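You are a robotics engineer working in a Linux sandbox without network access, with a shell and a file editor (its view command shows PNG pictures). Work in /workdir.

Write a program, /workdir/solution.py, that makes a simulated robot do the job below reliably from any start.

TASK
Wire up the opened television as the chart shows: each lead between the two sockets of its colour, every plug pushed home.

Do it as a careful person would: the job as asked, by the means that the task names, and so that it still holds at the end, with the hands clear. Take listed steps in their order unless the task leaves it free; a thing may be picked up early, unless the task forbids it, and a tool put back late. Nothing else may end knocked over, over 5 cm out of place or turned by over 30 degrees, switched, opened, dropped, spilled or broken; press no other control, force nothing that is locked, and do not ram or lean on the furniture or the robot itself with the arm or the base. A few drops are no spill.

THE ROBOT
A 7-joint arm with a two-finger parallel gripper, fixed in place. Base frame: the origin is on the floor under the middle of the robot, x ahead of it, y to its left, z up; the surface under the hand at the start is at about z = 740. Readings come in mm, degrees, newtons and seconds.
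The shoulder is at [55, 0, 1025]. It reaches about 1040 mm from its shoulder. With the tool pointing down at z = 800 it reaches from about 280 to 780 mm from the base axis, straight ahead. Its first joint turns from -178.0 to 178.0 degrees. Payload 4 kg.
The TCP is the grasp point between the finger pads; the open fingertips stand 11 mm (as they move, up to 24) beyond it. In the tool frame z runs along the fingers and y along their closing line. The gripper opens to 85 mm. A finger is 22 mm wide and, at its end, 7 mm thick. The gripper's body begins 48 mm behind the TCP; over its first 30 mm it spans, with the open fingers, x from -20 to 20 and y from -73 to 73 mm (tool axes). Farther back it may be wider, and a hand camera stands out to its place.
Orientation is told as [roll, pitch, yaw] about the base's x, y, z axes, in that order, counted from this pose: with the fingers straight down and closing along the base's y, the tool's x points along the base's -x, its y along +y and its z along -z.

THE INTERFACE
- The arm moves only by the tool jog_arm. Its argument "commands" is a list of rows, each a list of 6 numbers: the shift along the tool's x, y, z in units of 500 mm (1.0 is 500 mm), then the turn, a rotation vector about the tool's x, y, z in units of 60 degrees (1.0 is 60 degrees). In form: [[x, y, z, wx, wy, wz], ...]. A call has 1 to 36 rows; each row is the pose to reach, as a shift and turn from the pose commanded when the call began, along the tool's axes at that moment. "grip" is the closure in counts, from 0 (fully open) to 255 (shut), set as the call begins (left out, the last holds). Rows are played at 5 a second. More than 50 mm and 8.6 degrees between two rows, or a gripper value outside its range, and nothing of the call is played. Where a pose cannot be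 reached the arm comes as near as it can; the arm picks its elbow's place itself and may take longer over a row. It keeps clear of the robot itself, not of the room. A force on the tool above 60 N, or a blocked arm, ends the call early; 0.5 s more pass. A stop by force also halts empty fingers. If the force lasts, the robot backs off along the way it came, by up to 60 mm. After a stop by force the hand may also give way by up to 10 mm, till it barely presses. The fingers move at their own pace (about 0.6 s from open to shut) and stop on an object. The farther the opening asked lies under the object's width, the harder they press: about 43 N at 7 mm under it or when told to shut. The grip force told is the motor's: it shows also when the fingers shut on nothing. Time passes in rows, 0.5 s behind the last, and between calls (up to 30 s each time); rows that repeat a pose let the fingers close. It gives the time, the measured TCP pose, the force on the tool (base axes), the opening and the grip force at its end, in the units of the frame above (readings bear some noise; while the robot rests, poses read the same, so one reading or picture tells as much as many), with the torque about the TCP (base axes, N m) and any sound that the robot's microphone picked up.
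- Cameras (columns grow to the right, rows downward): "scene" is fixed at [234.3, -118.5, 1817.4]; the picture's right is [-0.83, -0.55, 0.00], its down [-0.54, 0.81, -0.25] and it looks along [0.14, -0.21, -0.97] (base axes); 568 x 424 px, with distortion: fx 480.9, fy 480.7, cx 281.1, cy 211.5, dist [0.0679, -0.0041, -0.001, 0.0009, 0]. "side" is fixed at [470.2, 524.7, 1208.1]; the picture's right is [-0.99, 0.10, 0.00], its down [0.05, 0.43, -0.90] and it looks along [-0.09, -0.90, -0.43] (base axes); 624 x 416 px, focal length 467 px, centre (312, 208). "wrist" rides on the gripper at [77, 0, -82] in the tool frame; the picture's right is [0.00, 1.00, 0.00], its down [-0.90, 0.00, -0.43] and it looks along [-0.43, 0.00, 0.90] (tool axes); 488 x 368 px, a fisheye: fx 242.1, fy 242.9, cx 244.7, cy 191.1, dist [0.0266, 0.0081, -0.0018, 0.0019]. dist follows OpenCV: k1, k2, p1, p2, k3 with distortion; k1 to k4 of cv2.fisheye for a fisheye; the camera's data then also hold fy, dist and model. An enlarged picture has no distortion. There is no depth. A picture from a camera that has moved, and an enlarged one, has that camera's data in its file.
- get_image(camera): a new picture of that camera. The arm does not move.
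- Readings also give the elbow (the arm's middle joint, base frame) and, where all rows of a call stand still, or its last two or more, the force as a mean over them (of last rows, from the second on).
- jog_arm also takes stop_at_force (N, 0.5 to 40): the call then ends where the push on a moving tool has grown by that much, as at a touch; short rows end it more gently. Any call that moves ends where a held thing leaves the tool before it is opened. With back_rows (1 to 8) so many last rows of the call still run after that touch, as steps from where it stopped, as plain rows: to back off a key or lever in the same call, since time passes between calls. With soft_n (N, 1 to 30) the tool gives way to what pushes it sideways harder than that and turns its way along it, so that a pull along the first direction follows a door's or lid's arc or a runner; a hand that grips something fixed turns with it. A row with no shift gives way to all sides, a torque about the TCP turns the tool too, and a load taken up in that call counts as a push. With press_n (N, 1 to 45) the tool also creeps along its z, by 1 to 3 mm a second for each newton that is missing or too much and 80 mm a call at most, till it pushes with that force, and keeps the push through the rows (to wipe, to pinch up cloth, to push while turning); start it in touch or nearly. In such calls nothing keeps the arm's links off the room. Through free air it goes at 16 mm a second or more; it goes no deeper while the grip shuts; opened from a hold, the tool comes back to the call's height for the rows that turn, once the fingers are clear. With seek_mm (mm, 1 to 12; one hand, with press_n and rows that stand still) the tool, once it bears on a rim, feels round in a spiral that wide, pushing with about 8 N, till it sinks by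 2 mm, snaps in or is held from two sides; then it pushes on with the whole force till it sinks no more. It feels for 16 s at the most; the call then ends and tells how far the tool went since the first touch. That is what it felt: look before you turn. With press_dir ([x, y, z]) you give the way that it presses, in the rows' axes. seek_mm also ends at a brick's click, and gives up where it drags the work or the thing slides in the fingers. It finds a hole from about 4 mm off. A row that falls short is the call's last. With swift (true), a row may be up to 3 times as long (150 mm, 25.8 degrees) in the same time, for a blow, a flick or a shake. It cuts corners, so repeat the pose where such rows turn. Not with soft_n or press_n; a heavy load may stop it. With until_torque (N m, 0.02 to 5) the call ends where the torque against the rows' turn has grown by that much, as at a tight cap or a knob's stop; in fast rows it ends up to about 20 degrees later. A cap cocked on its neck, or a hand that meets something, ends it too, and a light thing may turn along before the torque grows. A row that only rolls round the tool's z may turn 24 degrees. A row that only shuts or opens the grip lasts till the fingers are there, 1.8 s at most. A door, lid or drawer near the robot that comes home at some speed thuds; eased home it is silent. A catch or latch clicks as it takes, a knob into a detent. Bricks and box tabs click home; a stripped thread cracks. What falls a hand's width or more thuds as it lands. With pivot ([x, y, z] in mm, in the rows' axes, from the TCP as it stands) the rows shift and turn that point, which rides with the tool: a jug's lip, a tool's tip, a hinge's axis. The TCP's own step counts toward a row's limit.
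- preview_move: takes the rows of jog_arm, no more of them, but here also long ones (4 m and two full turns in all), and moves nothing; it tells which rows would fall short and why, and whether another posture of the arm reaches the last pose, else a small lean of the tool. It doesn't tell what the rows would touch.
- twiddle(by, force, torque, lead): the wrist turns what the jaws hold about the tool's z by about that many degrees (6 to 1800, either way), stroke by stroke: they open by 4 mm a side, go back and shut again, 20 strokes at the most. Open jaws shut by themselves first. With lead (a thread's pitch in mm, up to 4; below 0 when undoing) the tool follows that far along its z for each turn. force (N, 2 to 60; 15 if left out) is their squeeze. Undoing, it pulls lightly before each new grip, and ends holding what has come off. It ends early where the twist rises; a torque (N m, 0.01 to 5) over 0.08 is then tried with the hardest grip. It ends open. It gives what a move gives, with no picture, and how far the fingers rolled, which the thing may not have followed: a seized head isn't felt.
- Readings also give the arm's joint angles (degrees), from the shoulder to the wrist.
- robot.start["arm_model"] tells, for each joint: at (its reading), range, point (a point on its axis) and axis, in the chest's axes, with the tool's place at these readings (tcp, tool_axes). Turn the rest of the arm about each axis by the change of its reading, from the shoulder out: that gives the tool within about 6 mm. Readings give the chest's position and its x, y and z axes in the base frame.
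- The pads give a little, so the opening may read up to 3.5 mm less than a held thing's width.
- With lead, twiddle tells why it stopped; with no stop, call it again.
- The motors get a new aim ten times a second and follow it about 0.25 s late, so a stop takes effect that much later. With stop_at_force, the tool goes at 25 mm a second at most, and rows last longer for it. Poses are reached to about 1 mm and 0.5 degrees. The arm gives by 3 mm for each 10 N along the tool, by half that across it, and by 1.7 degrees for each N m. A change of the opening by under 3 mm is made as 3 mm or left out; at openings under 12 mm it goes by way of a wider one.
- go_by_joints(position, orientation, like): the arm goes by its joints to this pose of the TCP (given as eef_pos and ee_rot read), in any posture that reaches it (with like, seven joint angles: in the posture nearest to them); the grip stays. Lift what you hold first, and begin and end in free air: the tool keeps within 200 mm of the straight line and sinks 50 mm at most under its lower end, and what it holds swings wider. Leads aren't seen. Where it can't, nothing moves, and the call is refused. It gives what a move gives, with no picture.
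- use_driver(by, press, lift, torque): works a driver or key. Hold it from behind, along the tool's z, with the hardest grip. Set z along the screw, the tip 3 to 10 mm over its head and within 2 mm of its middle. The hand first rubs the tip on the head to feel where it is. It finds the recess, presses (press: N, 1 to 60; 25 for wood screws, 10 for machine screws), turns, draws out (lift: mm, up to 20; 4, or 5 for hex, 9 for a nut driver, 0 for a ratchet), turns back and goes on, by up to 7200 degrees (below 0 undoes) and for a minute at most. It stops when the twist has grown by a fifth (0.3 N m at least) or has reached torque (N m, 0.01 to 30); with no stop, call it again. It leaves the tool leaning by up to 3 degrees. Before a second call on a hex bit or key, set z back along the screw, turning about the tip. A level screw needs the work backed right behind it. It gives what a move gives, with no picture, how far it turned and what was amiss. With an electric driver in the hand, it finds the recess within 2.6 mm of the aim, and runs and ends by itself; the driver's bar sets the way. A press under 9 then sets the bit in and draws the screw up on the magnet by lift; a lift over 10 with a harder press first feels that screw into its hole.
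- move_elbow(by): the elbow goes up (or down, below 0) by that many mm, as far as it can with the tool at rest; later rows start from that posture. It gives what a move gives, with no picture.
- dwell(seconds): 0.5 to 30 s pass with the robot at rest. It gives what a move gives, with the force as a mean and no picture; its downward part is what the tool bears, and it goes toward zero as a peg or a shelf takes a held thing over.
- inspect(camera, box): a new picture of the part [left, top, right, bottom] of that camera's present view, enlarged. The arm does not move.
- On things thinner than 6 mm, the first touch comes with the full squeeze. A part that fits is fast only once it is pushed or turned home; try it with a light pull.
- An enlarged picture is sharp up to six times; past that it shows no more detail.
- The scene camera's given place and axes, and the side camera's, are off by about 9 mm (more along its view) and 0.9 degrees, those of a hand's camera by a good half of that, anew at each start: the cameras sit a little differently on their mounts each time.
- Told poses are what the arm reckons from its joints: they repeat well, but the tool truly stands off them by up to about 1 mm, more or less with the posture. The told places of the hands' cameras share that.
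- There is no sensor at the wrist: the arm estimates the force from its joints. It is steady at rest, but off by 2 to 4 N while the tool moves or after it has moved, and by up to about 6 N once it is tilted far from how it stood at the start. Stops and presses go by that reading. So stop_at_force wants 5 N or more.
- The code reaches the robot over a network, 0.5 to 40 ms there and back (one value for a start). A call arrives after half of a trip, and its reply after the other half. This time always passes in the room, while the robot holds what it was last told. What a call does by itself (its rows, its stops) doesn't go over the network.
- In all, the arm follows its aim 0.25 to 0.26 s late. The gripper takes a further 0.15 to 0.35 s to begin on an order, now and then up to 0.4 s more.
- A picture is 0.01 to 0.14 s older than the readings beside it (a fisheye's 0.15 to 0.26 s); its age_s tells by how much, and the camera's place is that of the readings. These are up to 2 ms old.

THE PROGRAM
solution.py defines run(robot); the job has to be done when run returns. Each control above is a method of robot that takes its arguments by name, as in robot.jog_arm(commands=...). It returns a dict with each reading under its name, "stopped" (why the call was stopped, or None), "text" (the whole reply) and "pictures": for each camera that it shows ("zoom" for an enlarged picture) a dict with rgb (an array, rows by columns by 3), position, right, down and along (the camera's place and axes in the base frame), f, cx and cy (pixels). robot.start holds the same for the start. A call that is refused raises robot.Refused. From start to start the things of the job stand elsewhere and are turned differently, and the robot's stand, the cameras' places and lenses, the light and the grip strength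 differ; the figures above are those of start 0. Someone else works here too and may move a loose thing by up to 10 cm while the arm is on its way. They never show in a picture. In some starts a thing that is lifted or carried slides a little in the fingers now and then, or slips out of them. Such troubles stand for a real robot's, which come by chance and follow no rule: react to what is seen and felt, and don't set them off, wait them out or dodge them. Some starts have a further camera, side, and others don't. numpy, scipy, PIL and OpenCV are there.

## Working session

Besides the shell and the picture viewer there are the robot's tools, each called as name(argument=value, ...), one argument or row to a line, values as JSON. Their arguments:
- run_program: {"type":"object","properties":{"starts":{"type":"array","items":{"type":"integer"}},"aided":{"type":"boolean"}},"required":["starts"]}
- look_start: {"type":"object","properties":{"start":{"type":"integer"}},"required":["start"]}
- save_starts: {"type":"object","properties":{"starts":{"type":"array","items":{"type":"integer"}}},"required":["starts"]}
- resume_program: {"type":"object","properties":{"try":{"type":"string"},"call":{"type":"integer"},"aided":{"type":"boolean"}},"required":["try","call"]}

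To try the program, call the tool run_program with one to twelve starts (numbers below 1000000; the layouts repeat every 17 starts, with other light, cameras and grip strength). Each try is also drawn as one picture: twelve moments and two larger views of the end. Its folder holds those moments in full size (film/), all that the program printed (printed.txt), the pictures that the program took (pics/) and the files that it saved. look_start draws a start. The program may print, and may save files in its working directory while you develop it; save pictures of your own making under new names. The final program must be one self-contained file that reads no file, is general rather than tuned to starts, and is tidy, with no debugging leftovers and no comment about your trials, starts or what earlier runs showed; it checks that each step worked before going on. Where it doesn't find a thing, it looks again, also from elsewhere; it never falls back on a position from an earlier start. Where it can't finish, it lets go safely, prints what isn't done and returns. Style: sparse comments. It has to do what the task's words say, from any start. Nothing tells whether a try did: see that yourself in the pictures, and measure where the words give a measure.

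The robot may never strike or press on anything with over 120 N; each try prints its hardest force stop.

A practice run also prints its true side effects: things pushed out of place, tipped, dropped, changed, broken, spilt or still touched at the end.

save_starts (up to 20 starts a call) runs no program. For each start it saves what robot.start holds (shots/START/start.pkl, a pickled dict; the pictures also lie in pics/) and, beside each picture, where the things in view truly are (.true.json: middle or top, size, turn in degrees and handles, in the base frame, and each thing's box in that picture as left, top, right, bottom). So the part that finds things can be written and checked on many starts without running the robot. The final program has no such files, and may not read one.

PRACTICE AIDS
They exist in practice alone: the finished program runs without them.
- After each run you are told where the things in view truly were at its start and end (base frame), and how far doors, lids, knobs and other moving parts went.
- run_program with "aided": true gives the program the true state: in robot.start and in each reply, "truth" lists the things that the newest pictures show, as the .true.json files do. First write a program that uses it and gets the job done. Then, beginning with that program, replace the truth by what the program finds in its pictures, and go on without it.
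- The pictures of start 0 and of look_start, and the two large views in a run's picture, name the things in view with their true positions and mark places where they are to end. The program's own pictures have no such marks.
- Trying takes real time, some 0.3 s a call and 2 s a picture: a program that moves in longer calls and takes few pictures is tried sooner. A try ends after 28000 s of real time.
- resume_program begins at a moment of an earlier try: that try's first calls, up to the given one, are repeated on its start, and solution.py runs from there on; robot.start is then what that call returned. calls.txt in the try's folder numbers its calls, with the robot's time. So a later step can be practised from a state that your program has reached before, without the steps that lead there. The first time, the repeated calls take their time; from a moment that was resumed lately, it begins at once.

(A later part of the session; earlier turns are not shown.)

View /workdir/v/m0.png

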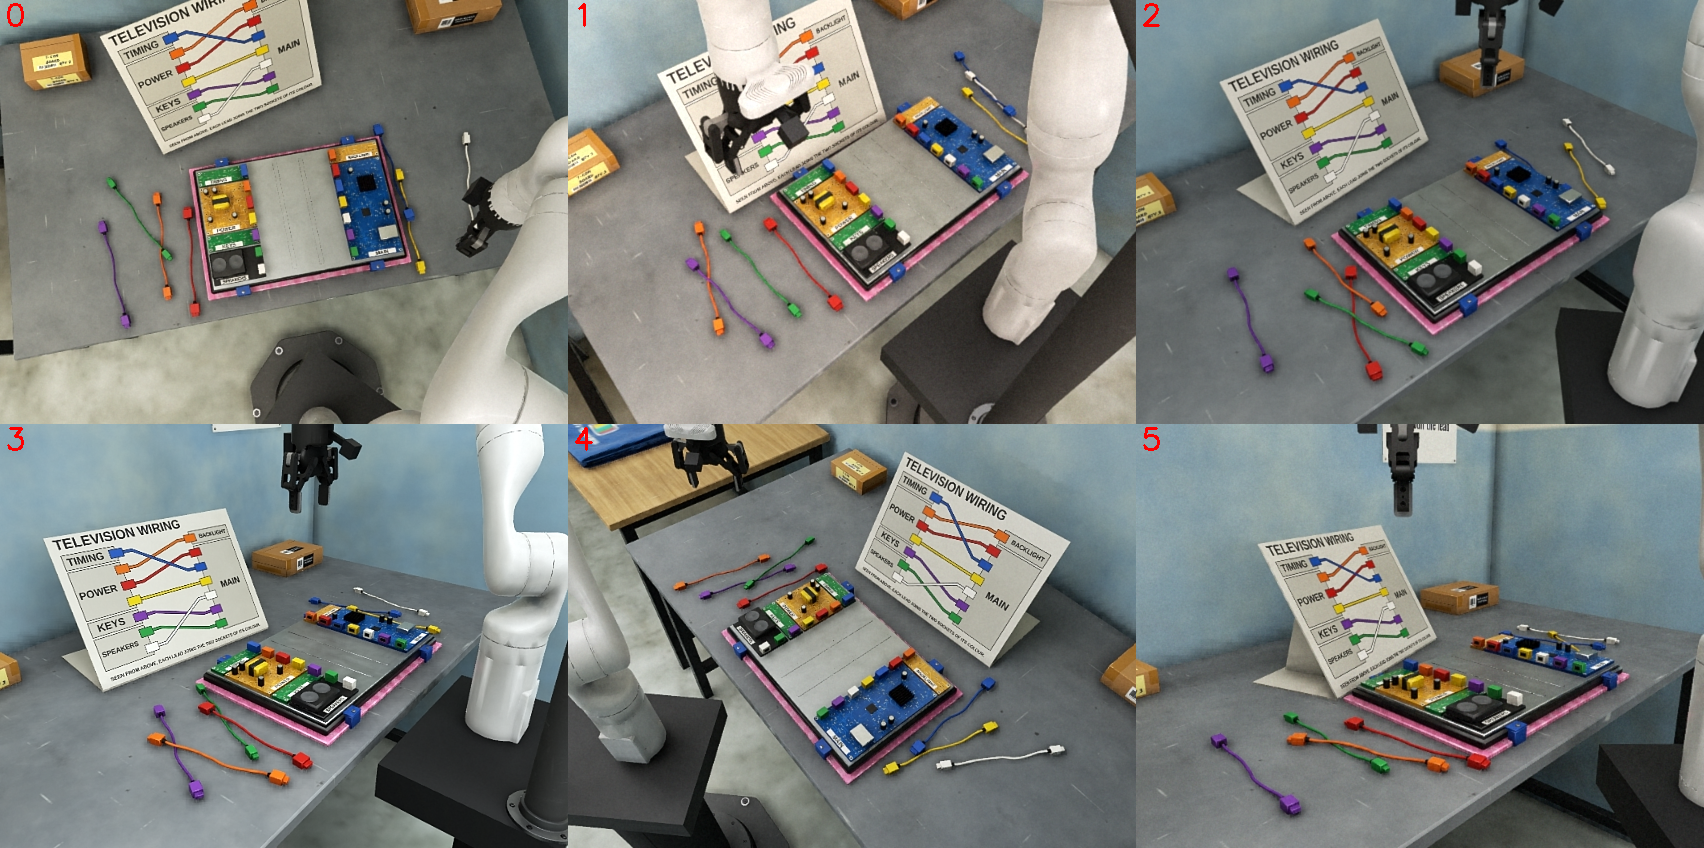

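View /workdir/v/m1.png

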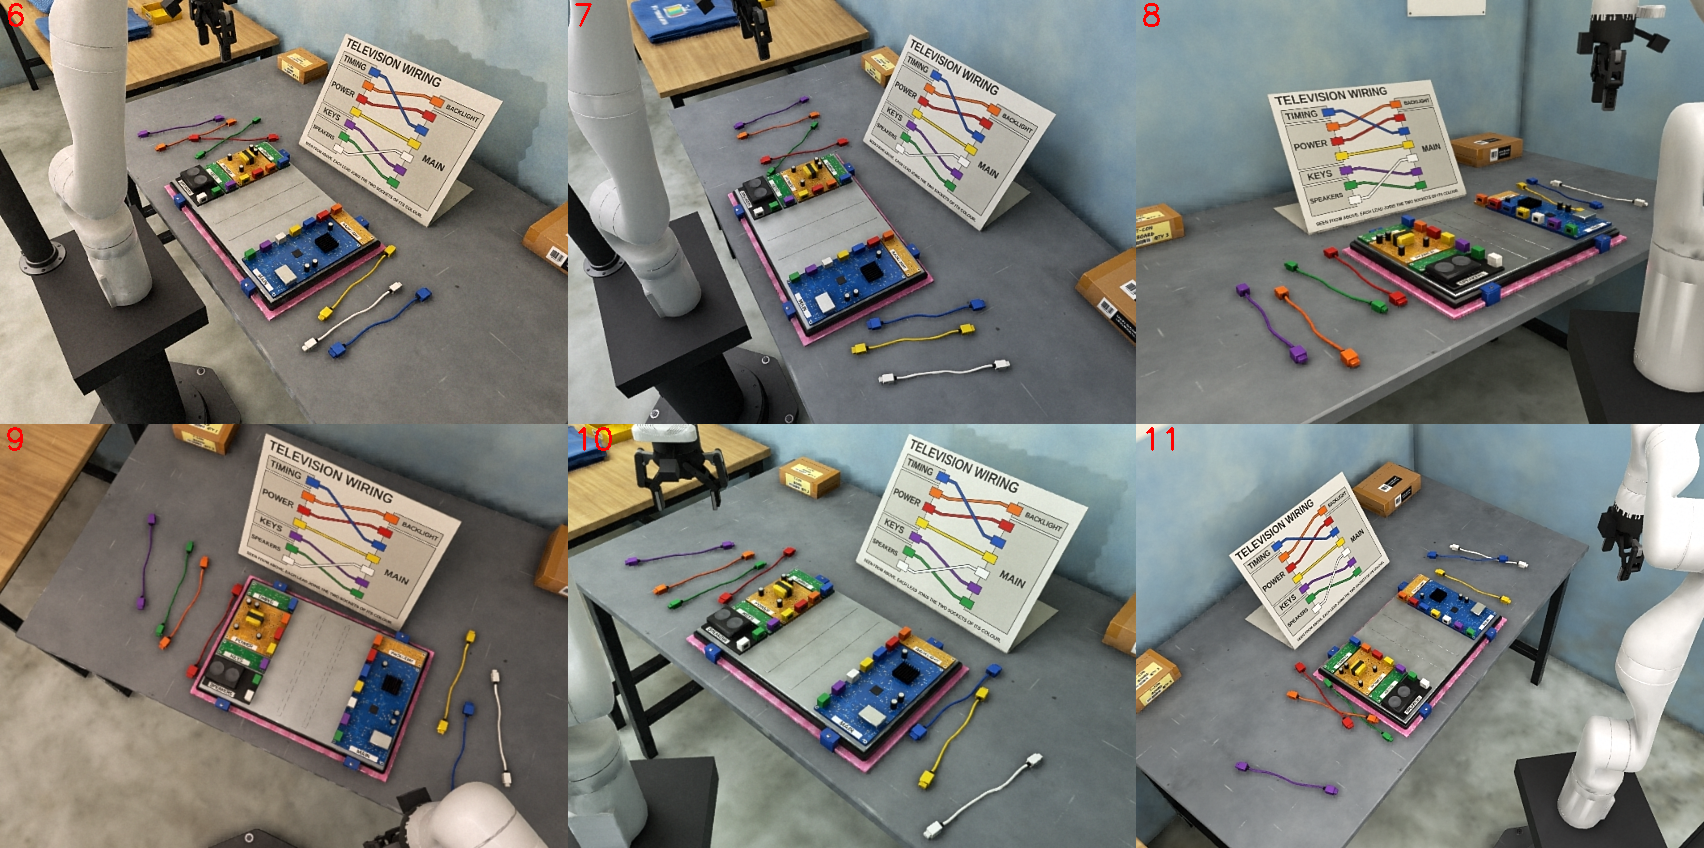

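View /workdir/v/m2.png

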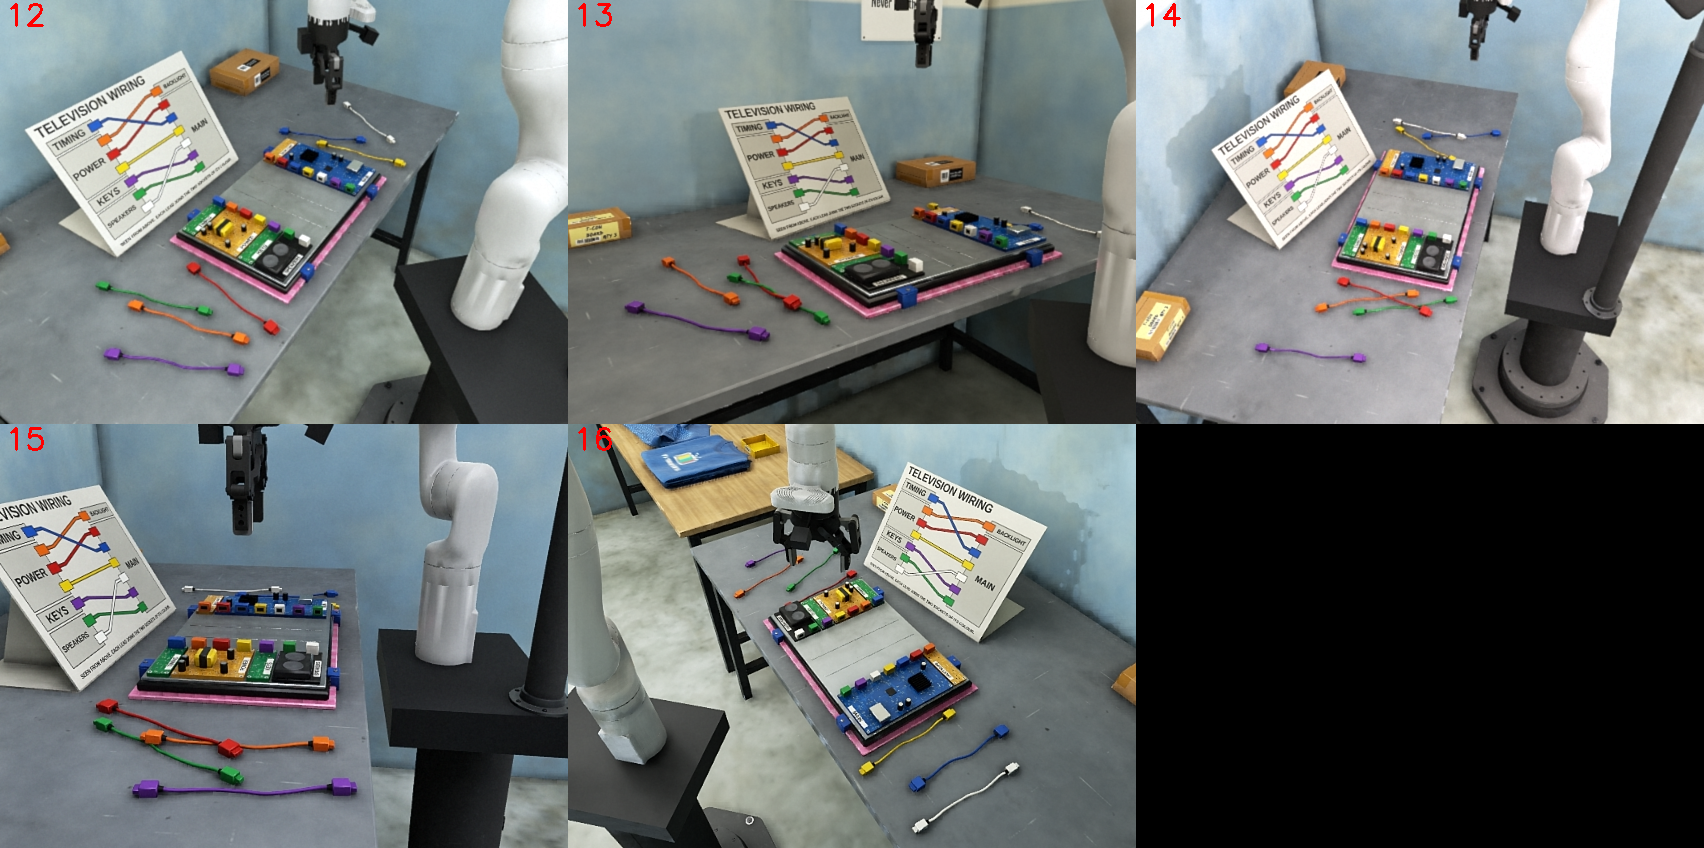

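```bash
cd /workdir; python3 -c "
import json,glob
names=set()
for i in range(17):
    d={}
    for c in ['scene','wrist','side']:
        t=json.load(open(f'shots/{i}/pics/000_{c}.true.json'))
        for th in t['things']:
            names.add(th['name'])
            d[(th['name'],tuple(th['centre']))]=th
    print(i,len(d))
    for k,th in sorted(d.items()):
        if 'lead' not in th['name']: print('   ',th['name'],th['centre'],th.get('size'),th.get('yaw'),th.get('tilt'),th.get('foot_top_z'))
print(names)
" | head -300
```

```text
0 16
    green plug [542.0, -110.0, 747.0] [13.0, 13.0, 27.0] 76.0 89 [740.0, 753.0]
    green plug [753.0, -172.0, 746.0] [13.0, 13.0, 27.0] -108.0 90 [740.0, 753.0]
    orange plug [489.0, -43.0, 746.0] [16.0, 13.0, 27.0] 47.0 90 [740.0, 753.0]
    orange plug [643.0, -202.0, 746.0] [16.0, 13.0, 27.0] -136.0 90 [740.0, 753.0]
    purple plug [526.0, 54.0, 746.0] [16.0, 13.0, 27.0] 53.0 90 [740.0, 753.0]
    purple plug [702.0, -80.0, 746.0] [16.0, 13.0, 27.0] -127.0 90 [740.0, 753.0]
    red plug [418.0, -49.0, 746.0] [20.0, 13.0, 27.0] 41.0 90 [740.0, 753.0]
    red plug [564.0, -215.0, 746.0] [20.0, 13.0, 27.0] -139.0 90 [740.0, 753.0]
    yellow plug [58.0, -407.0, 746.0] [16.0, 13.0, 27.0] 44.0 90 [740.0, 753.0]
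    yellow plug [211.0, -568.0, 746.0] [16.0, 13.0, 27.0] -136.0 90 [740.0, 753.0]
1 16
    green plug [313.0, 293.0, 746.0] [13.0, 13.0, 27.0] 92.0 90 [740.0, 753.0]
    green plug [534.0, 302.0, 746.0] [13.0, 13.0, 27.0] -88.0 90 [740.0, 753.0]
    orange plug [376.0, 414.0, 746.0] [16.0, 13.0, 27.0] 68.0 90 [740.0, 753.0]
    orange plug [581.0, 332.0, 746.0] [16.0, 13.0, 27.0] -112.0 90 [740.0, 753.0]
    purple plug [299.0, 363.0, 746.0] [16.0, 13.0, 27.0] 96.0 90 [740.0, 753.0]
    purple plug [519.0, 385.0, 747.0] [16.0, 13.0, 27.0] -84.0 87 [740.0, 754.0]
    red plug [277.0, 226.0, 746.0] [20.0, 13.0, 27.0] 88.0 90 [740.0, 753.0]
    red plug [498.0, 219.0, 746.0] [20.0, 13.0, 27.0] -92.0 90 [740.0, 753.0]
    yellow plug [282.0, -341.0, 746.0] [16.0, 13.0, 27.0] 85.0 90 [740.0, 753.0]
    yellow plug [503.0, -361.0, 746.0] [16.0, 13.0, 27.0] -99.0 90 [740.0, 753.0]
2 16
    green plug [388.0, -14.0, 746.0] [13.0, 13.0, 27.0] 64.0 90 [740.0, 753.0]
    green plug [588.0, -110.0, 747.0] [13.0, 13.0, 27.0] -116.0 88 [740.0, 754.0]
    orange plug [465.0, -87.0, 747.0] [16.0, 13.0, 27.0] 52.0 85 [739.0, 755.0]
    orange plug [625.0, -238.0, 746.0] [16.0, 13.0, 27.0] -139.0 90 [740.0, 753.0]
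    purple plug [617.0, 37.0, 746.0] [16.0, 13.0, 27.0] 34.0 90 [740.0, 753.0]
    purple plug [741.0, -146.0, 746.0] [16.0, 13.0, 27.0] -146.0 90 [740.0, 753.0]
    red plug [452.0, 34.0, 746.0] [20.0, 13.0, 27.0] 31.0 90 [740.0, 753.0]
    red plug [531.0, -171.0, 747.0] [20.0, 13.0, 27.0] -168.0 90 [740.0, 753.0]
    yellow plug [57.0, -420.0, 746.0] [16.0, 13.0, 27.0] 12.0 90 [740.0, 753.0]
    yellow plug [103.0, -636.0, 746.0] [16.0, 13.0, 27.0] -168.0 90 [740.0, 753.0]
3 16
    green plug [325.0, 322.0, 746.0] [13.0, 13.0, 27.0] 68.0 90 [740.0, 753.0]
    green plug [530.0, 239.0, 746.0] [13.0, 13.0, 27.0] -111.0 90 [740.0, 753.0]
    orange plug [257.0, 339.0, 746.0] [16.0, 13.0, 27.0] 104.0 90 [740.0, 753.0]
    orange plug [471.0, 392.0, 747.0] [16.0, 13.0, 27.0] -76.0 88 [740.0, 754.0]
    purple plug [333.0, 432.0, 746.0] [16.0, 13.0, 27.0] 65.0 90 [740.0, 753.0]
    purple plug [532.0, 337.0, 746.0] [16.0, 13.0, 27.0] -115.0 90 [740.0, 753.0]
    red plug [252.0, 288.0, 746.0] [20.0, 13.0, 27.0] 86.0 90 [740.0, 753.0]
    red plug [473.0, 279.0, 747.0] [20.0, 13.0, 27.0] -91.0 88 [740.0, 754.0]
    yellow plug [289.0, -289.0, 746.0] [16.0, 13.0, 27.0] 93.0 90 [740.0, 753.0]
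    yellow plug [510.0, -279.0, 746.0] [16.0, 13.0, 27.0] -87.0 90 [740.0, 753.0]
4 16
    green plug [488.0, -110.0, 747.0] [13.0, 13.0, 27.0] 59.0 89 [740.0, 753.0]
    green plug [671.0, -234.0, 746.0] [13.0, 13.0, 27.0] -125.0 90 [740.0, 753.0]
    orange plug [464.0, 55.0, 746.0] [16.0, 13.0, 27.0] 34.0 90 [740.0, 753.0]
    orange plug [588.0, -128.0, 746.0] [16.0, 13.0, 27.0] -146.0 90 [740.0, 753.0]
    purple plug [442.0, -14.0, 746.0] [16.0, 13.0, 27.0] 33.0 90 [740.0, 753.0]
    purple plug [561.0, -200.0, 746.0] [16.0, 13.0, 27.0] -148.0 90 [740.0, 753.0]
    red plug [426.0, -111.0, 746.0] [20.0, 13.0, 27.0] 40.0 90 [740.0, 753.0]
    red plug [569.0, -279.0, 746.0] [20.0, 13.0, 27.0] -140.0 90 [740.0, 753.0]
    yellow plug [48.0, -483.0, 746.0] [16.0, 13.0, 27.0] 30.0 90 [740.0, 753.0]
    yellow plug [159.0, -675.0, 746.0] [16.0, 13.0, 27.0] -150.0 90 [740.0, 753.0]
5 16
    green plug [479.0, -61.0, 746.0] [13.0, 13.0, 27.0] 44.0 90 [740.0, 753.0]
    green plug [630.0, -221.0, 746.0] [13.0, 13.0, 27.0] -134.0 90 [740.0, 753.0]
    orange plug [401.0, -63.0, 746.0] [16.0, 13.0, 27.0] 60.0 90 [740.0, 753.0]
    orange plug [605.0, -144.0, 747.0] [16.0, 13.0, 27.0] -100.0 87 [740.0, 754.0]
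    purple plug [581.0, 26.0, 746.0] [16.0, 13.0, 27.0] 39.0 90 [740.0, 753.0]
    purple plug [720.0, -146.0, 746.0] [16.0, 13.0, 27.0] -141.0 90 [740.0, 753.0]
    red plug [346.0, -70.0, 746.0] [20.0, 13.0, 27.0] 55.0 90 [740.0, 753.0]
    red plug [527.0, -197.0, 746.0] [20.0, 13.0, 27.0] -125.0 90 [740.0, 753.0]
    yellow plug [30.0, -477.0, 746.0] [16.0, 13.0, 27.0] 15.0 90 [740.0, 753.0]
    yellow plug [88.0, -691.0, 746.0] [16.0, 13.0, 27.0] -165.0 90 [740.0, 753.0]
6 16
    green plug [375.0, 288.0, 747.0] [13.0, 13.0, 27.0] 103.0 88 [740.0, 754.0]
    green plug [590.0, 340.0, 747.0] [13.0, 13.0, 27.0] -77.0 89 [740.0, 753.0]
    orange plug [304.0, 377.0, 746.0] [16.0, 13.0, 27.0] 89.0 90 [740.0, 753.0]
    orange plug [525.0, 373.0, 746.0] [16.0, 13.0, 27.0] -91.0 90 [740.0, 753.0]
    purple plug [291.0, 462.0, 746.0] [16.0, 13.0, 27.0] 76.0 90 [740.0, 753.0]
    purple plug [506.0, 410.0, 746.0] [16.0, 13.0, 27.0] -104.0 90 [740.0, 753.0]
    red plug [399.0, 366.0, 747.0] [20.0, 13.0, 27.0] 57.0 90 [740.0, 753.0]
    red plug [581.0, 242.0, 746.0] [20.0, 13.0, 27.0] -121.0 90 [740.0, 753.0]
    yellow plug [339.0, -282.0, 746.0] [16.0, 13.0, 27.0] 102.0 90 [740.0, 753.0]
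    yellow plug [555.0, -238.0, 746.0] [16.0, 13.0, 27.0] -79.0 90 [740.0, 753.0]
7 16
    green plug [369.0, 250.0, 746.0] [13.0, 13.0, 27.0] 122.0 90 [740.0, 753.0]
    green plug [556.0, 369.0, 746.0] [13.0, 13.0, 27.0] -58.0 90 [740.0, 753.0]
    orange plug [355.0, 423.0, 746.0] [16.0, 13.0, 27.0] 86.0 90 [740.0, 753.0]
    orange plug [575.0, 409.0, 746.0] [16.0, 13.0, 27.0] -94.0 90 [740.0, 753.0]
    purple plug [361.0, 470.0, 746.0] [16.0, 13.0, 27.0] 96.0 90 [740.0, 753.0]
    purple plug [581.0, 493.0, 746.0] [16.0, 13.0, 27.0] -84.0 90 [740.0, 753.0]
    red plug [375.0, 299.0, 747.0] [20.0, 13.0, 27.0] 80.0 87 [740.0, 754.0]
    red plug [593.0, 263.0, 746.0] [20.0, 13.0, 27.0] -97.0 90 [740.0, 753.0]
    yellow plug [335.0, -287.0, 746.0] [16.0, 13.0, 27.0] 73.0 90 [740.0, 753.0]
    yellow plug [546.0, -354.0, 746.0] [16.0, 13.0, 27.0] -107.0 90 [740.0, 753.0]
8 16
    green plug [448.0, -100.0, 746.0] [13.0, 13.0, 27.0] 55.0 90 [740.0, 753.0]
    green plug [629.0, -227.0, 746.0] [13.0, 13.0, 27.0] -125.0 90 [740.0, 753.0]
    orange plug [465.0, 30.0, 746.0] [16.0, 13.0, 27.0] 42.0 90 [740.0, 753.0]
    orange plug [614.0, -133.0, 746.0] [16.0, 13.0, 27.0] -138.0 90 [740.0, 753.0]
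    purple plug [533.0, 28.0, 746.0] [16.0, 13.0, 27.0] 41.0 90 [740.0, 753.0]
    purple plug [679.0, -138.0, 746.0] [16.0, 13.0, 27.0] -139.0 90 [740.0, 753.0]
    red plug [424.0, -126.0, 746.0] [20.0, 13.0, 27.0] 43.0 90 [740.0, 753.0]
    red plug [574.0, -288.0, 746.0] [20.0, 13.0, 27.0] -137.0 90 [740.0, 753.0]
    yellow plug [72.0, -539.0, 746.0] [16.0, 13.0, 27.0] 32.0 90 [740.0, 753.0]
    yellow plug [188.0, -727.0, 746.0] [16.0, 13.0, 27.0] -148.0 90 [740.0, 753.0]
9 16
    green plug [708.0, -61.0, 746.0] [13.0, 13.0, 27.0] 49.0 90 [740.0, 753.0]
    green plug [887.0, -191.0, 746.0] [13.0, 13.0, 27.0] -122.0 90 [740.0, 753.0]
    orange plug [675.0, -62.0, 746.0] [16.0, 13.0, 27.0] 34.0 90 [740.0, 753.0]
    orange plug [836.0, -210.0, 746.0] [16.0, 13.0, 27.0] -120.0 90 [740.0, 753.0]
    purple plug [786.0, -40.0, 746.0] [16.0, 13.0, 27.0] 67.0 90 [740.0, 753.0]
    purple plug [989.0, -127.0, 746.0] [16.0, 13.0, 27.0] -113.0 90 [740.0, 753.0]
    red plug [590.0, -100.0, 746.0] [20.0, 13.0, 27.0] 43.0 90 [740.0, 753.0]
    red plug [742.0, -261.0, 746.0] [20.0, 13.0, 27.0] -136.0 90 [740.0, 753.0]
    yellow plug [285.0, -566.0, 746.0] [16.0, 13.0, 27.0] 47.0 90 [740.0, 753.0]
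    yellow plug [448.0, -716.0, 746.0] [16.0, 13.0, 27.0] -133.0 90 [740.0, 753.0]
10 16
    green plug [547.0, -8.0, 746.0] [13.0, 13.0, 27.0] 39.0 90 [740.0, 753.0]
    green plug [685.0, -180.0, 746.0] [13.0, 13.0, 27.0] -141.0 90 [740.0, 753.0]
    orange plug [597.0, 30.0, 746.0] [16.0, 13.0, 27.0] 35.0 90 [740.0, 753.0]
    orange plug [725.0, -150.0, 746.0] [16.0, 13.0, 27.0] -145.0 90 [740.0, 753.0]
    purple plug [703.0, 112.0, 746.0] [16.0, 13.0, 27.0] 17.0 90 [740.0, 753.0]
    purple plug [768.0, -100.0, 746.0] [16.0, 13.0, 27.0] -163.0 90 [740.0, 753.0]
    red plug [564.0, -110.0, 746.0] [20.0, 13.0, 27.0] 52.0 90 [740.0, 753.0]
    red plug [738.0, -246.0, 746.0] [20.0, 13.0, 27.0] -128.0 90 [740.0, 753.0]
    yellow plug [97.0, -465.0, 746.0] [16.0, 13.0, 27.0] 53.0 90 [740.0, 753.0]
    yellow plug [273.0, -599.0, 746.0] [16.0, 13.0, 27.0] -127.0 90 [740.0, 753.0]
11 16
    green plug [452.0, -228.0, 746.0] [13.0, 13.0, 27.0] 42.0 90 [740.0, 753.0]
    green plug [586.0, -402.0, 755.0] [13.0, 13.0, 27.0] -147.0 94 [747.0, 763.0]
    orange plug [481.0, -282.0, 747.0] [16.0, 13.0, 27.0] 63.0 88 [740.0, 754.0]
    orange plug [677.0, -385.0, 746.0] [16.0, 13.0, 27.0] -118.0 90 [740.0, 753.0]
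    purple plug [590.0, -116.0, 746.0] [16.0, 13.0, 27.0] 66.0 90 [740.0, 753.0]
    purple plug [791.0, -206.0, 746.0] [16.0, 13.0, 27.0] -114.0 90 [740.0, 753.0]
    red plug [543.0, -281.0, 747.0] [20.0, 13.0, 27.0] 31.0 87 [740.0, 754.0]
    red plug [657.0, -470.0, 746.0] [20.0, 13.0, 27.0] -148.0 90 [740.0, 753.0]
    yellow plug [68.0, -619.0, 746.0] [16.0, 13.0, 27.0] 50.0 90 [740.0, 753.0]
    yellow plug [237.0, -762.0, 746.0] [16.0, 13.0, 27.0] -130.0 90 [740.0, 753.0]
12 16
    green plug [563.0, -95.0, 746.0] [13.0, 13.0, 27.0] 62.0 90 [740.0, 753.0]
    green plug [758.0, -199.0, 746.0] [13.0, 13.0, 27.0] -118.0 90 [740.0, 753.0]
    orange plug [504.0, -21.0, 746.0] [16.0, 13.0, 27.0] 59.0 90 [740.0, 753.0]
    orange plug [693.0, -137.0, 746.0] [16.0, 13.0, 27.0] -121.0 90 [740.0, 753.0]
    purple plug [521.0, 36.0, 746.0] [16.0, 13.0, 27.0] 70.0 90 [740.0, 753.0]
    purple plug [729.0, -40.0, 746.0] [16.0, 13.0, 27.0] -110.0 90 [740.0, 753.0]
    red plug [446.0, -32.0, 746.0] [20.0, 13.0, 27.0] 37.0 90 [740.0, 753.0]
    red plug [579.0, -209.0, 746.0] [20.0, 13.0, 27.0] -143.0 90 [740.0, 753.0]
    yellow plug [26.0, -458.0, 746.0] [16.0, 13.0, 27.0] 47.0 90 [740.0, 753.0]
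    yellow plug [203.0, -590.0, 746.0] [16.0, 13.0, 27.0] -121.0 90 [740.0, 753.0]
13 16
    green plug [468.0, 9.0, 746.0] [13.0, 13.0, 27.0] 50.0 90 [740.0, 753.0]
    green plug [655.0, -106.0, 747.0] [13.0, 13.0, 27.0] -111.0 87 [740.0, 754.0]
    orange plug [623.0, -25.0, 746.0] [16.0, 13.0, 27.0] 55.0 90 [740.0, 753.0]
    orange plug [804.0, -152.0, 746.0] [16.0, 13.0, 27.0] -125.0 90 [740.0, 753.0]
    purple plug [543.0, 70.0, 746.0] [16.0, 13.0, 27.0] 78.0 90 [740.0, 753.0]
    purple plug [759.0, 26.0, 746.0] [16.0, 13.0, 27.0] -102.0 90 [740.0, 753.0]
    red plug [524.0, -25.0, 750.0] [20.0, 13.0, 27.0] 52.0 92 [741.0, 759.0]
    red plug [671.0, -188.0, 746.0] [20.0, 13.0, 27.0] -146.0 90 [740.0, 753.0]
    yellow plug [172.0, -487.0, 746.0] [16.0, 13.0, 27.0] 49.0 90 [740.0, 753.0]
    yellow plug [343.0, -626.0, 746.0] [16.0, 13.0, 27.0] -132.0 90 [740.0, 753.0]
14 16
    green plug [290.0, 256.0, 746.0] [13.0, 13.0, 27.0] 112.0 90 [740.0, 753.0]
    green plug [493.0, 343.0, 746.0] [13.0, 13.0, 27.0] -66.0 90 [740.0, 753.0]
    orange plug [382.0, 261.0, 746.0] [16.0, 13.0, 27.0] 107.0 90 [740.0, 753.0]
    orange plug [582.0, 355.0, 746.0] [16.0, 13.0, 27.0] -58.0 90 [740.0, 753.0]
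    purple plug [451.0, 456.0, 746.0] [16.0, 13.0, 27.0] 98.0 90 [740.0, 753.0]
    purple plug [670.0, 485.0, 746.0] [16.0, 13.0, 27.0] -82.0 90 [740.0, 753.0]
    red plug [340.0, 304.0, 747.0] [20.0, 13.0, 27.0] 77.0 88 [740.0, 754.0]
    red plug [558.0, 269.0, 747.0] [20.0, 13.0, 27.0] -94.0 89 [740.0, 753.0]
    yellow plug [393.0, -243.0, 746.0] [16.0, 13.0, 27.0] 63.0 90 [740.0, 753.0]
    yellow plug [590.0, -344.0, 746.0] [16.0, 13.0, 27.0] -117.0 90 [740.0, 753.0]
15 16
    blue plug [262.0, -358.0, 746.0] [20.0, 13.0, 27.0] 100.0 90 [740.0, 753.0]
    green plug [361.0, 417.0, 746.0] [13.0, 13.0, 27.0] 63.0 90 [740.0, 753.0]
    green plug [558.0, 315.0, 746.0] [13.0, 13.0, 27.0] -117.0 90 [740.0, 753.0]
    orange plug [259.0, 334.0, 746.0] [16.0, 13.0, 27.0] 93.0 90 [740.0, 753.0]
    orange plug [480.0, 346.0, 750.0] [16.0, 13.0, 27.0] -89.0 94 [742.0, 758.0]
    purple plug [233.0, 423.0, 746.0] [16.0, 13.0, 27.0] 97.0 90 [740.0, 753.0]
    purple plug [452.0, 450.0, 746.0] [16.0, 13.0, 27.0] -83.0 90 [740.0, 753.0]
    red plug [374.0, 360.0, 747.0] [20.0, 13.0, 27.0] 58.0 88 [740.0, 754.0]
    red plug [573.0, 264.0, 746.0] [20.0, 13.0, 27.0] -113.0 90 [740.0, 753.0]
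    yellow plug [258.0, -251.0, 746.0] [16.0, 13.0, 27.0] 89.0 90 [740.0, 753.0]
    yellow plug [479.0, -254.0, 746.0] [16.0, 13.0, 27.0] -91.0 90 [740.0, 753.0]
16 16
    green plug [582.0, -147.0, 746.0] [13.0, 13.0, 27.0] 67.0 90 [740.0, 753.0]
    green plug [785.0, -232.0, 746.0] [13.0, 13.0, 27.0] -113.0 90 [740.0, 753.0]
    orange plug [526.0, -19.0, 746.0] [16.0, 13.0, 27.0] 59.0 90 [740.0, 753.0]
    orange plug [716.0, -132.0, 746.0] [16.0, 13.0, 27.0] -121.0 90 [740.0, 753.0]
    purple plug [661.0, 1.0, 746.0] [16.0, 13.0, 27.0] 53.0 90 [740.0, 753.0]
    purple plug [838.0, -130.0, 746.0] [16.0, 13.0, 27.0] -127.0 90 [740.0, 753.0]
    red plug [506.0, -165.0, 746.0] [20.0, 13.0, 27.0] 52.0 90 [740.0, 753.0]
    red plug [681.0, -300.0, 746.0] [20.0, 13.0, 27.0] -128.0 90 [740.0, 753.0]
    yellow plug [90.0, -453.0, 746.0] [16.0, 13.0, 27.0] 48.0 90 [740.0, 753.0]
    yellow plug [253.0, -602.0, 746.0] [16.0, 13.0, 27.0] -132.0 90 [740.0, 753.0]
{'orange lead', 'purple plug', 'red plug', 'purple lead', 'yellow lead', 'yellow plug', 'blue plug', 'green plug', 'orange plug', 'green lead', 'red lead', 'blue lead'}
```

look_start(
  start=15,
)

```text
clock: 0.0
eef_pos: [357.5, 288.9, 1021.7]
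ee_rot: [0.0, 0.1, 0.0]
force: [0.0, 0.0, 0.0]
ft_torque: [0.0, 0.0, 0.0]
finger_gap: 85.1
grasp_force: 0.1
joint angles: [40.3, 16.2, -4.8, 91.9, 1.4, 71.9, 134.6]
elbow: [153.0, 71.8, 1428.9]
chest position: [0.1, 0.1, 1024.8]
chest axes: [[1.0, 0.0, 0.0], [0.0, 1.0, 0.0], [0.0, 0.0, 1.0]]
pictures: runs/002_start15/pics/000_scene.png, runs/002_start15/pics/000_wrist.png, runs/002_start15/pics/000_side.png
```

View /workdir/runs/002_start15/pics/000_wrist.png

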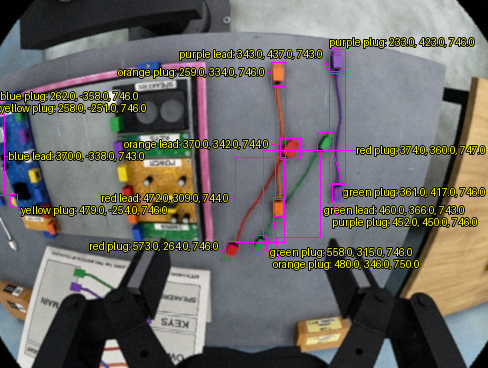

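```bash
cd /workdir; python3 -c "
import pickle, numpy as np, cv2
ims=[]
for i in range(17):
    s=pickle.load(open(f'shots/{i}/start.pkl','rb'))
    im=s['pictures']['wrist']['rgb'][:,:,::-1].copy()
    cv2.putText(im,str(i),(5,25),0,1,(0,0,255),2)
    ims.append(im)
    p=s['pictures']['wrist']; print(i,np.round(p['position']-s['eef_pos'],1),p['along'],p['right'],p['f'],p['cx'],p['cy'],p['dist'])
cv2.imwrite(f'v/m0.png',np.vstack([np.hstack(ims[j*4:j*4+4]) for j in range(4)]))
"
```

```text
0 [-76.2   0.2  82.6] [ 4.296e-01  7.000e-04 -9.030e-01] [-1.e-03  1.e+00  2.e-04] 242.1 244.7 191.1 [ 0.0266  0.0081 -0.0018  0.0019]
1 [-77.5   0.2  82.4] [ 4.295e-01  3.000e-04 -9.030e-01] [0.0022 1.     0.0013] 242.1 244.7 191.1 [ 0.0266  0.0081 -0.0018  0.0019]
2 [-76.3   0.1  82.6] [ 0.4308  0.     -0.9024] [-4.e-04  1.e+00 -1.e-04] 242.1 244.7 191.1 [ 0.0266  0.0081 -0.0018  0.0019]
3 [-76.8  -0.3  82.2] [ 0.4303 -0.     -0.9026] [1.8e-03 1.0e+00 8.0e-04] 242.1 244.7 191.1 [ 0.0266  0.0081 -0.0018  0.0019]
4 [-76.7  -0.6  82.3] [ 4.306e-01  6.000e-04 -9.026e-01] [-1.8e-03  1.0e+00 -2.0e-04] 242.1 244.7 191.1 [ 0.0266  0.0081 -0.0018  0.0019]
5 [-76.2  -0.1  82.8] [ 0.4321  0.0022 -0.9018] [-1.0e-04  1.0e+00  2.4e-03] 242.1 244.7 191.1 [ 0.0266  0.0081 -0.0018  0.0019]
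6 [-78.4   0.6  81.8] [ 0.4298 -0.0019 -0.9029] [ 0.0012  1.     -0.0015] 242.1 244.7 191.1 [ 0.0266  0.0081 -0.0018  0.0019]
7 [-77.3  -0.3  82.3] [ 0.4298 -0.0011 -0.9029] [ 2.e-03  1.e+00 -2.e-04] 242.1 244.7 191.1 [ 0.0266  0.0081 -0.0018  0.0019]
8 [-76.1  -0.7  82.9] [ 4.315e-01 -8.000e-04 -9.021e-01] [-7.0e-04  1.0e+00 -1.3e-03] 242.1 244.7 191.1 [ 0.0266  0.0081 -0.0018  0.0019]
9 [-77.1   0.4  82.4] [ 4.298e-01 -8.000e-04 -9.030e-01] [-2.e-04  1.e+00 -9.e-04] 242.1 244.7 191.1 [ 0.0266  0.0081 -0.0018  0.0019]
10 [-76.7  -0.6  82.8] [ 4.292e-01  4.000e-04 -9.033e-01] [0.0011 1.     0.001 ] 242.1 244.7 191.1 [ 0.0266  0.0081 -0.0018  0.0019]
11 [-77.8  -0.1  82.9] [ 4.304e-01 -5.000e-04 -9.026e-01] [-7.e-04  1.e+00 -9.e-04] 242.1 244.7 191.1 [ 0.0266  0.0081 -0.0018  0.0019]
12 [-76.4  -0.5  82.5] [ 4.308e-01 -2.000e-04 -9.024e-01] [-1.5e-03  1.0e+00 -9.0e-04] 242.1 244.7 191.1 [ 0.0266  0.0081 -0.0018  0.0019]
13 [-77.7   0.4  82.8] [ 4.308e-01 -9.000e-04 -9.025e-01] [ 5.e-04  1.e+00 -7.e-04] 242.1 244.7 191.1 [ 0.0266  0.0081 -0.0018  0.0019]
14 [-76.5  -0.8  83. ] [ 0.4305 -0.0014 -0.9026] [ 0.001   1.     -0.0012] 242.1 244.7 191.1 [ 0.0266  0.0081 -0.0018  0.0019]
15 [-76.5  -0.7  82.6] [ 4.302e-01  4.000e-04 -9.027e-01] [-6.e-04  1.e+00  2.e-04] 242.1 244.7 191.1 [ 0.0266  0.0081 -0.0018  0.0019]
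16 [-76.2  -0.4  82.3] [ 4.309e-01  5.000e-04 -9.024e-01] [-0.e+00  1.e+00  6.e-04] 242.1 244.7 191.1 [ 0.0266  0.0081 -0.0018  0.0019]
```

View /workdir/v/m0.png

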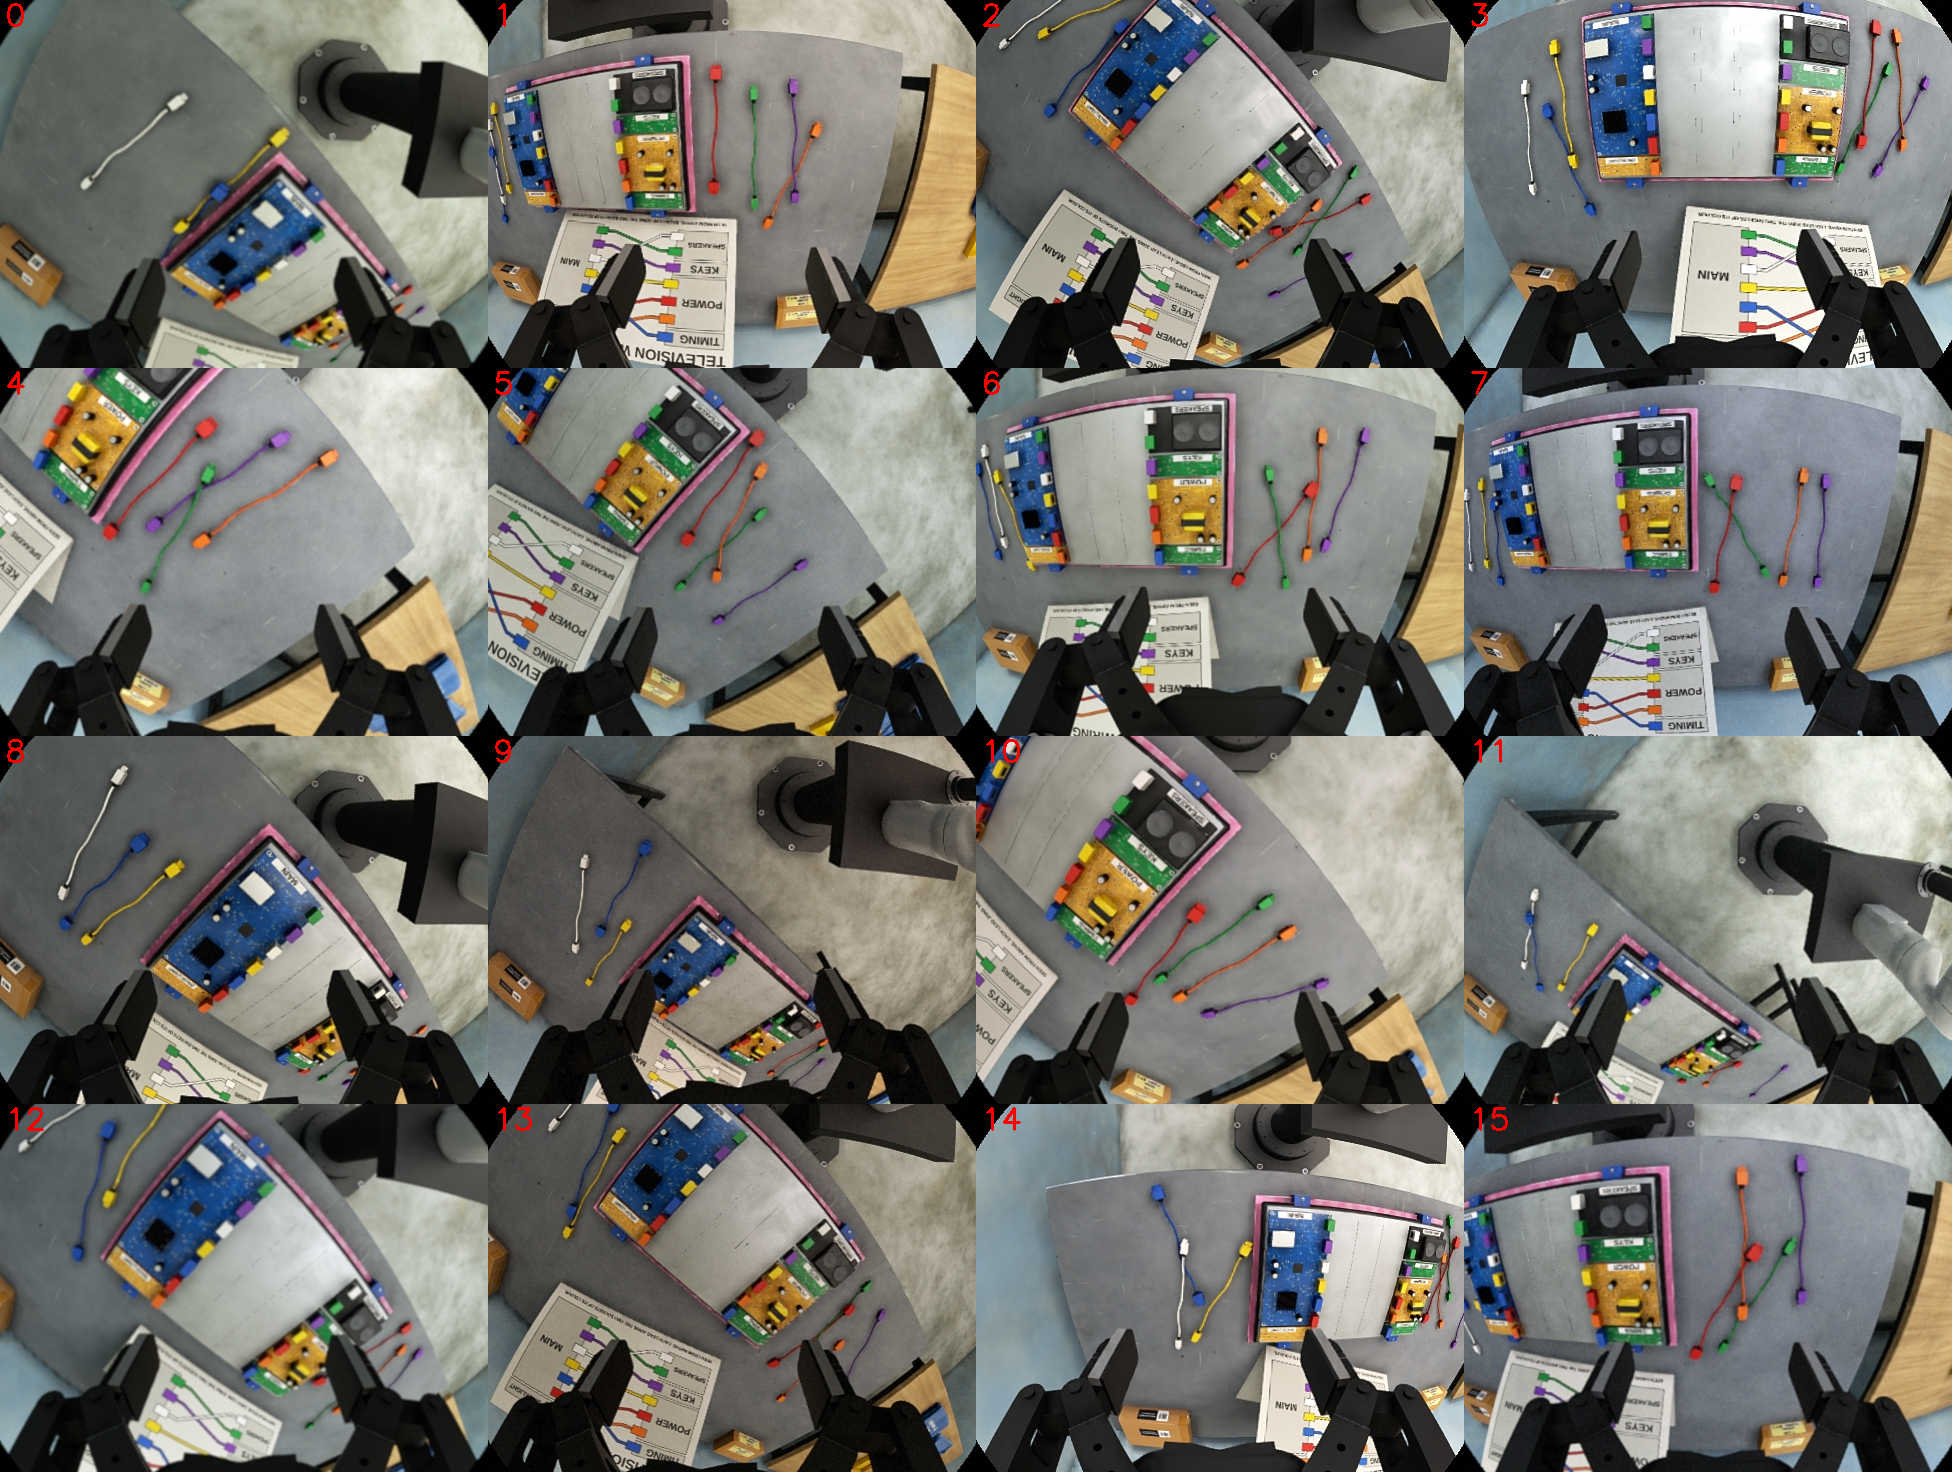

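```bash
cd /workdir; cat > base.py <<'EOF'
import numpy as np, cv2, pickle
from scipy.spatial.transform import Rotation as Rot

R0 = np.diag([-1.0, 1.0, -1.0])

def tool_rot(rpy):
    return Rot.from_euler('xyz', rpy, degrees=True).as_matrix() @ R0

def down(yaw, pitch=0.0):
    return Rot.from_euler('yz', [pitch, yaw], degrees=True).as_matrix() @ R0

class Arm:
    def __init__(s, robot):
        s.r = robot
        s.take(robot.start)
    def take(s, o):
        s.o = o
        s.p = np.array(o['eef_pos'], float)
        s.R = tool_rot(o['ee_rot'])
        return o
    def rows(s, p, R, step=45, turn=8):
        d = s.R.T @ (np.array(p, float) - s.p)
        w = Rot.from_matrix(s.R.T @ R).as_rotvec(degrees=True)
        n = int(max(1, np.ceil(np.linalg.norm(d) / step), np.ceil(np.linalg.norm(w) / turn)))
        return [list(np.r_[d / 500, w / 60] * (i + 1) / n) for i in range(n)]
    def go(s, p, R=None, step=45, turn=8, **kw):
        R = s.R if R is None else R
        while True:
            rows = s.rows(p, R, step, turn)
            o = s.take(s.r.jog_arm(commands=rows[:36], **kw))
            if len(rows) <= 36 or o['stopped']:
                return o
EOF
cat base.py > solution.py; cat >> solution.py <<'EOF'

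def run(robot):
    a = Arm(robot)
    log=[]
    print(robot.start.get('truth'))
    o=a.go([420,0,1000], down(0)); print(o['text'], list(o['pictures']), list(o))
    o=robot.get_image(camera='wrist'); print(o['text']); log.append(o)
    o=robot.inspect(camera='wrist', box=[100,20,388,236]); print(o['text'], {k:{a:(b if a!='rgb' else b.shape) for a,b in p.items()} for k,p in o['pictures'].items()}); log.append(o)
    for yaw,y in ((90,70),(-90,-70)):
        o=a.go([390,0,950], down(0))
        o=a.go([390,y*0.5,860], down(yaw)); print(o['text']); log.append(o)
        o=robot.get_image(camera='wrist'); log.append(o)
        for box in ([100,80,388,296],[184,140,304,230],[60,140,260,290],[230,140,430,290]):
            o=robot.inspect(camera='wrist', box=box); print(o['text'],{k:{a:(b if a!='rgb' else b.shape) for a,b in p.items()} for k,p in o['pictures'].items()}); log.append(o)
    o=a.go([390,0,950], down(0))
    o=a.go([280,310,840], down(0))
    o=robot.get_image(camera='wrist'); log.append(o)
    for box in ([100,40,388,256],[184,100,304,190]):
        o=robot.inspect(camera='wrist', box=box); log.append(o)
    print(o.get('truth'))
    pickle.dump(log,open('log.pkl','wb'))
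EOF
```

```text
(no output)
```

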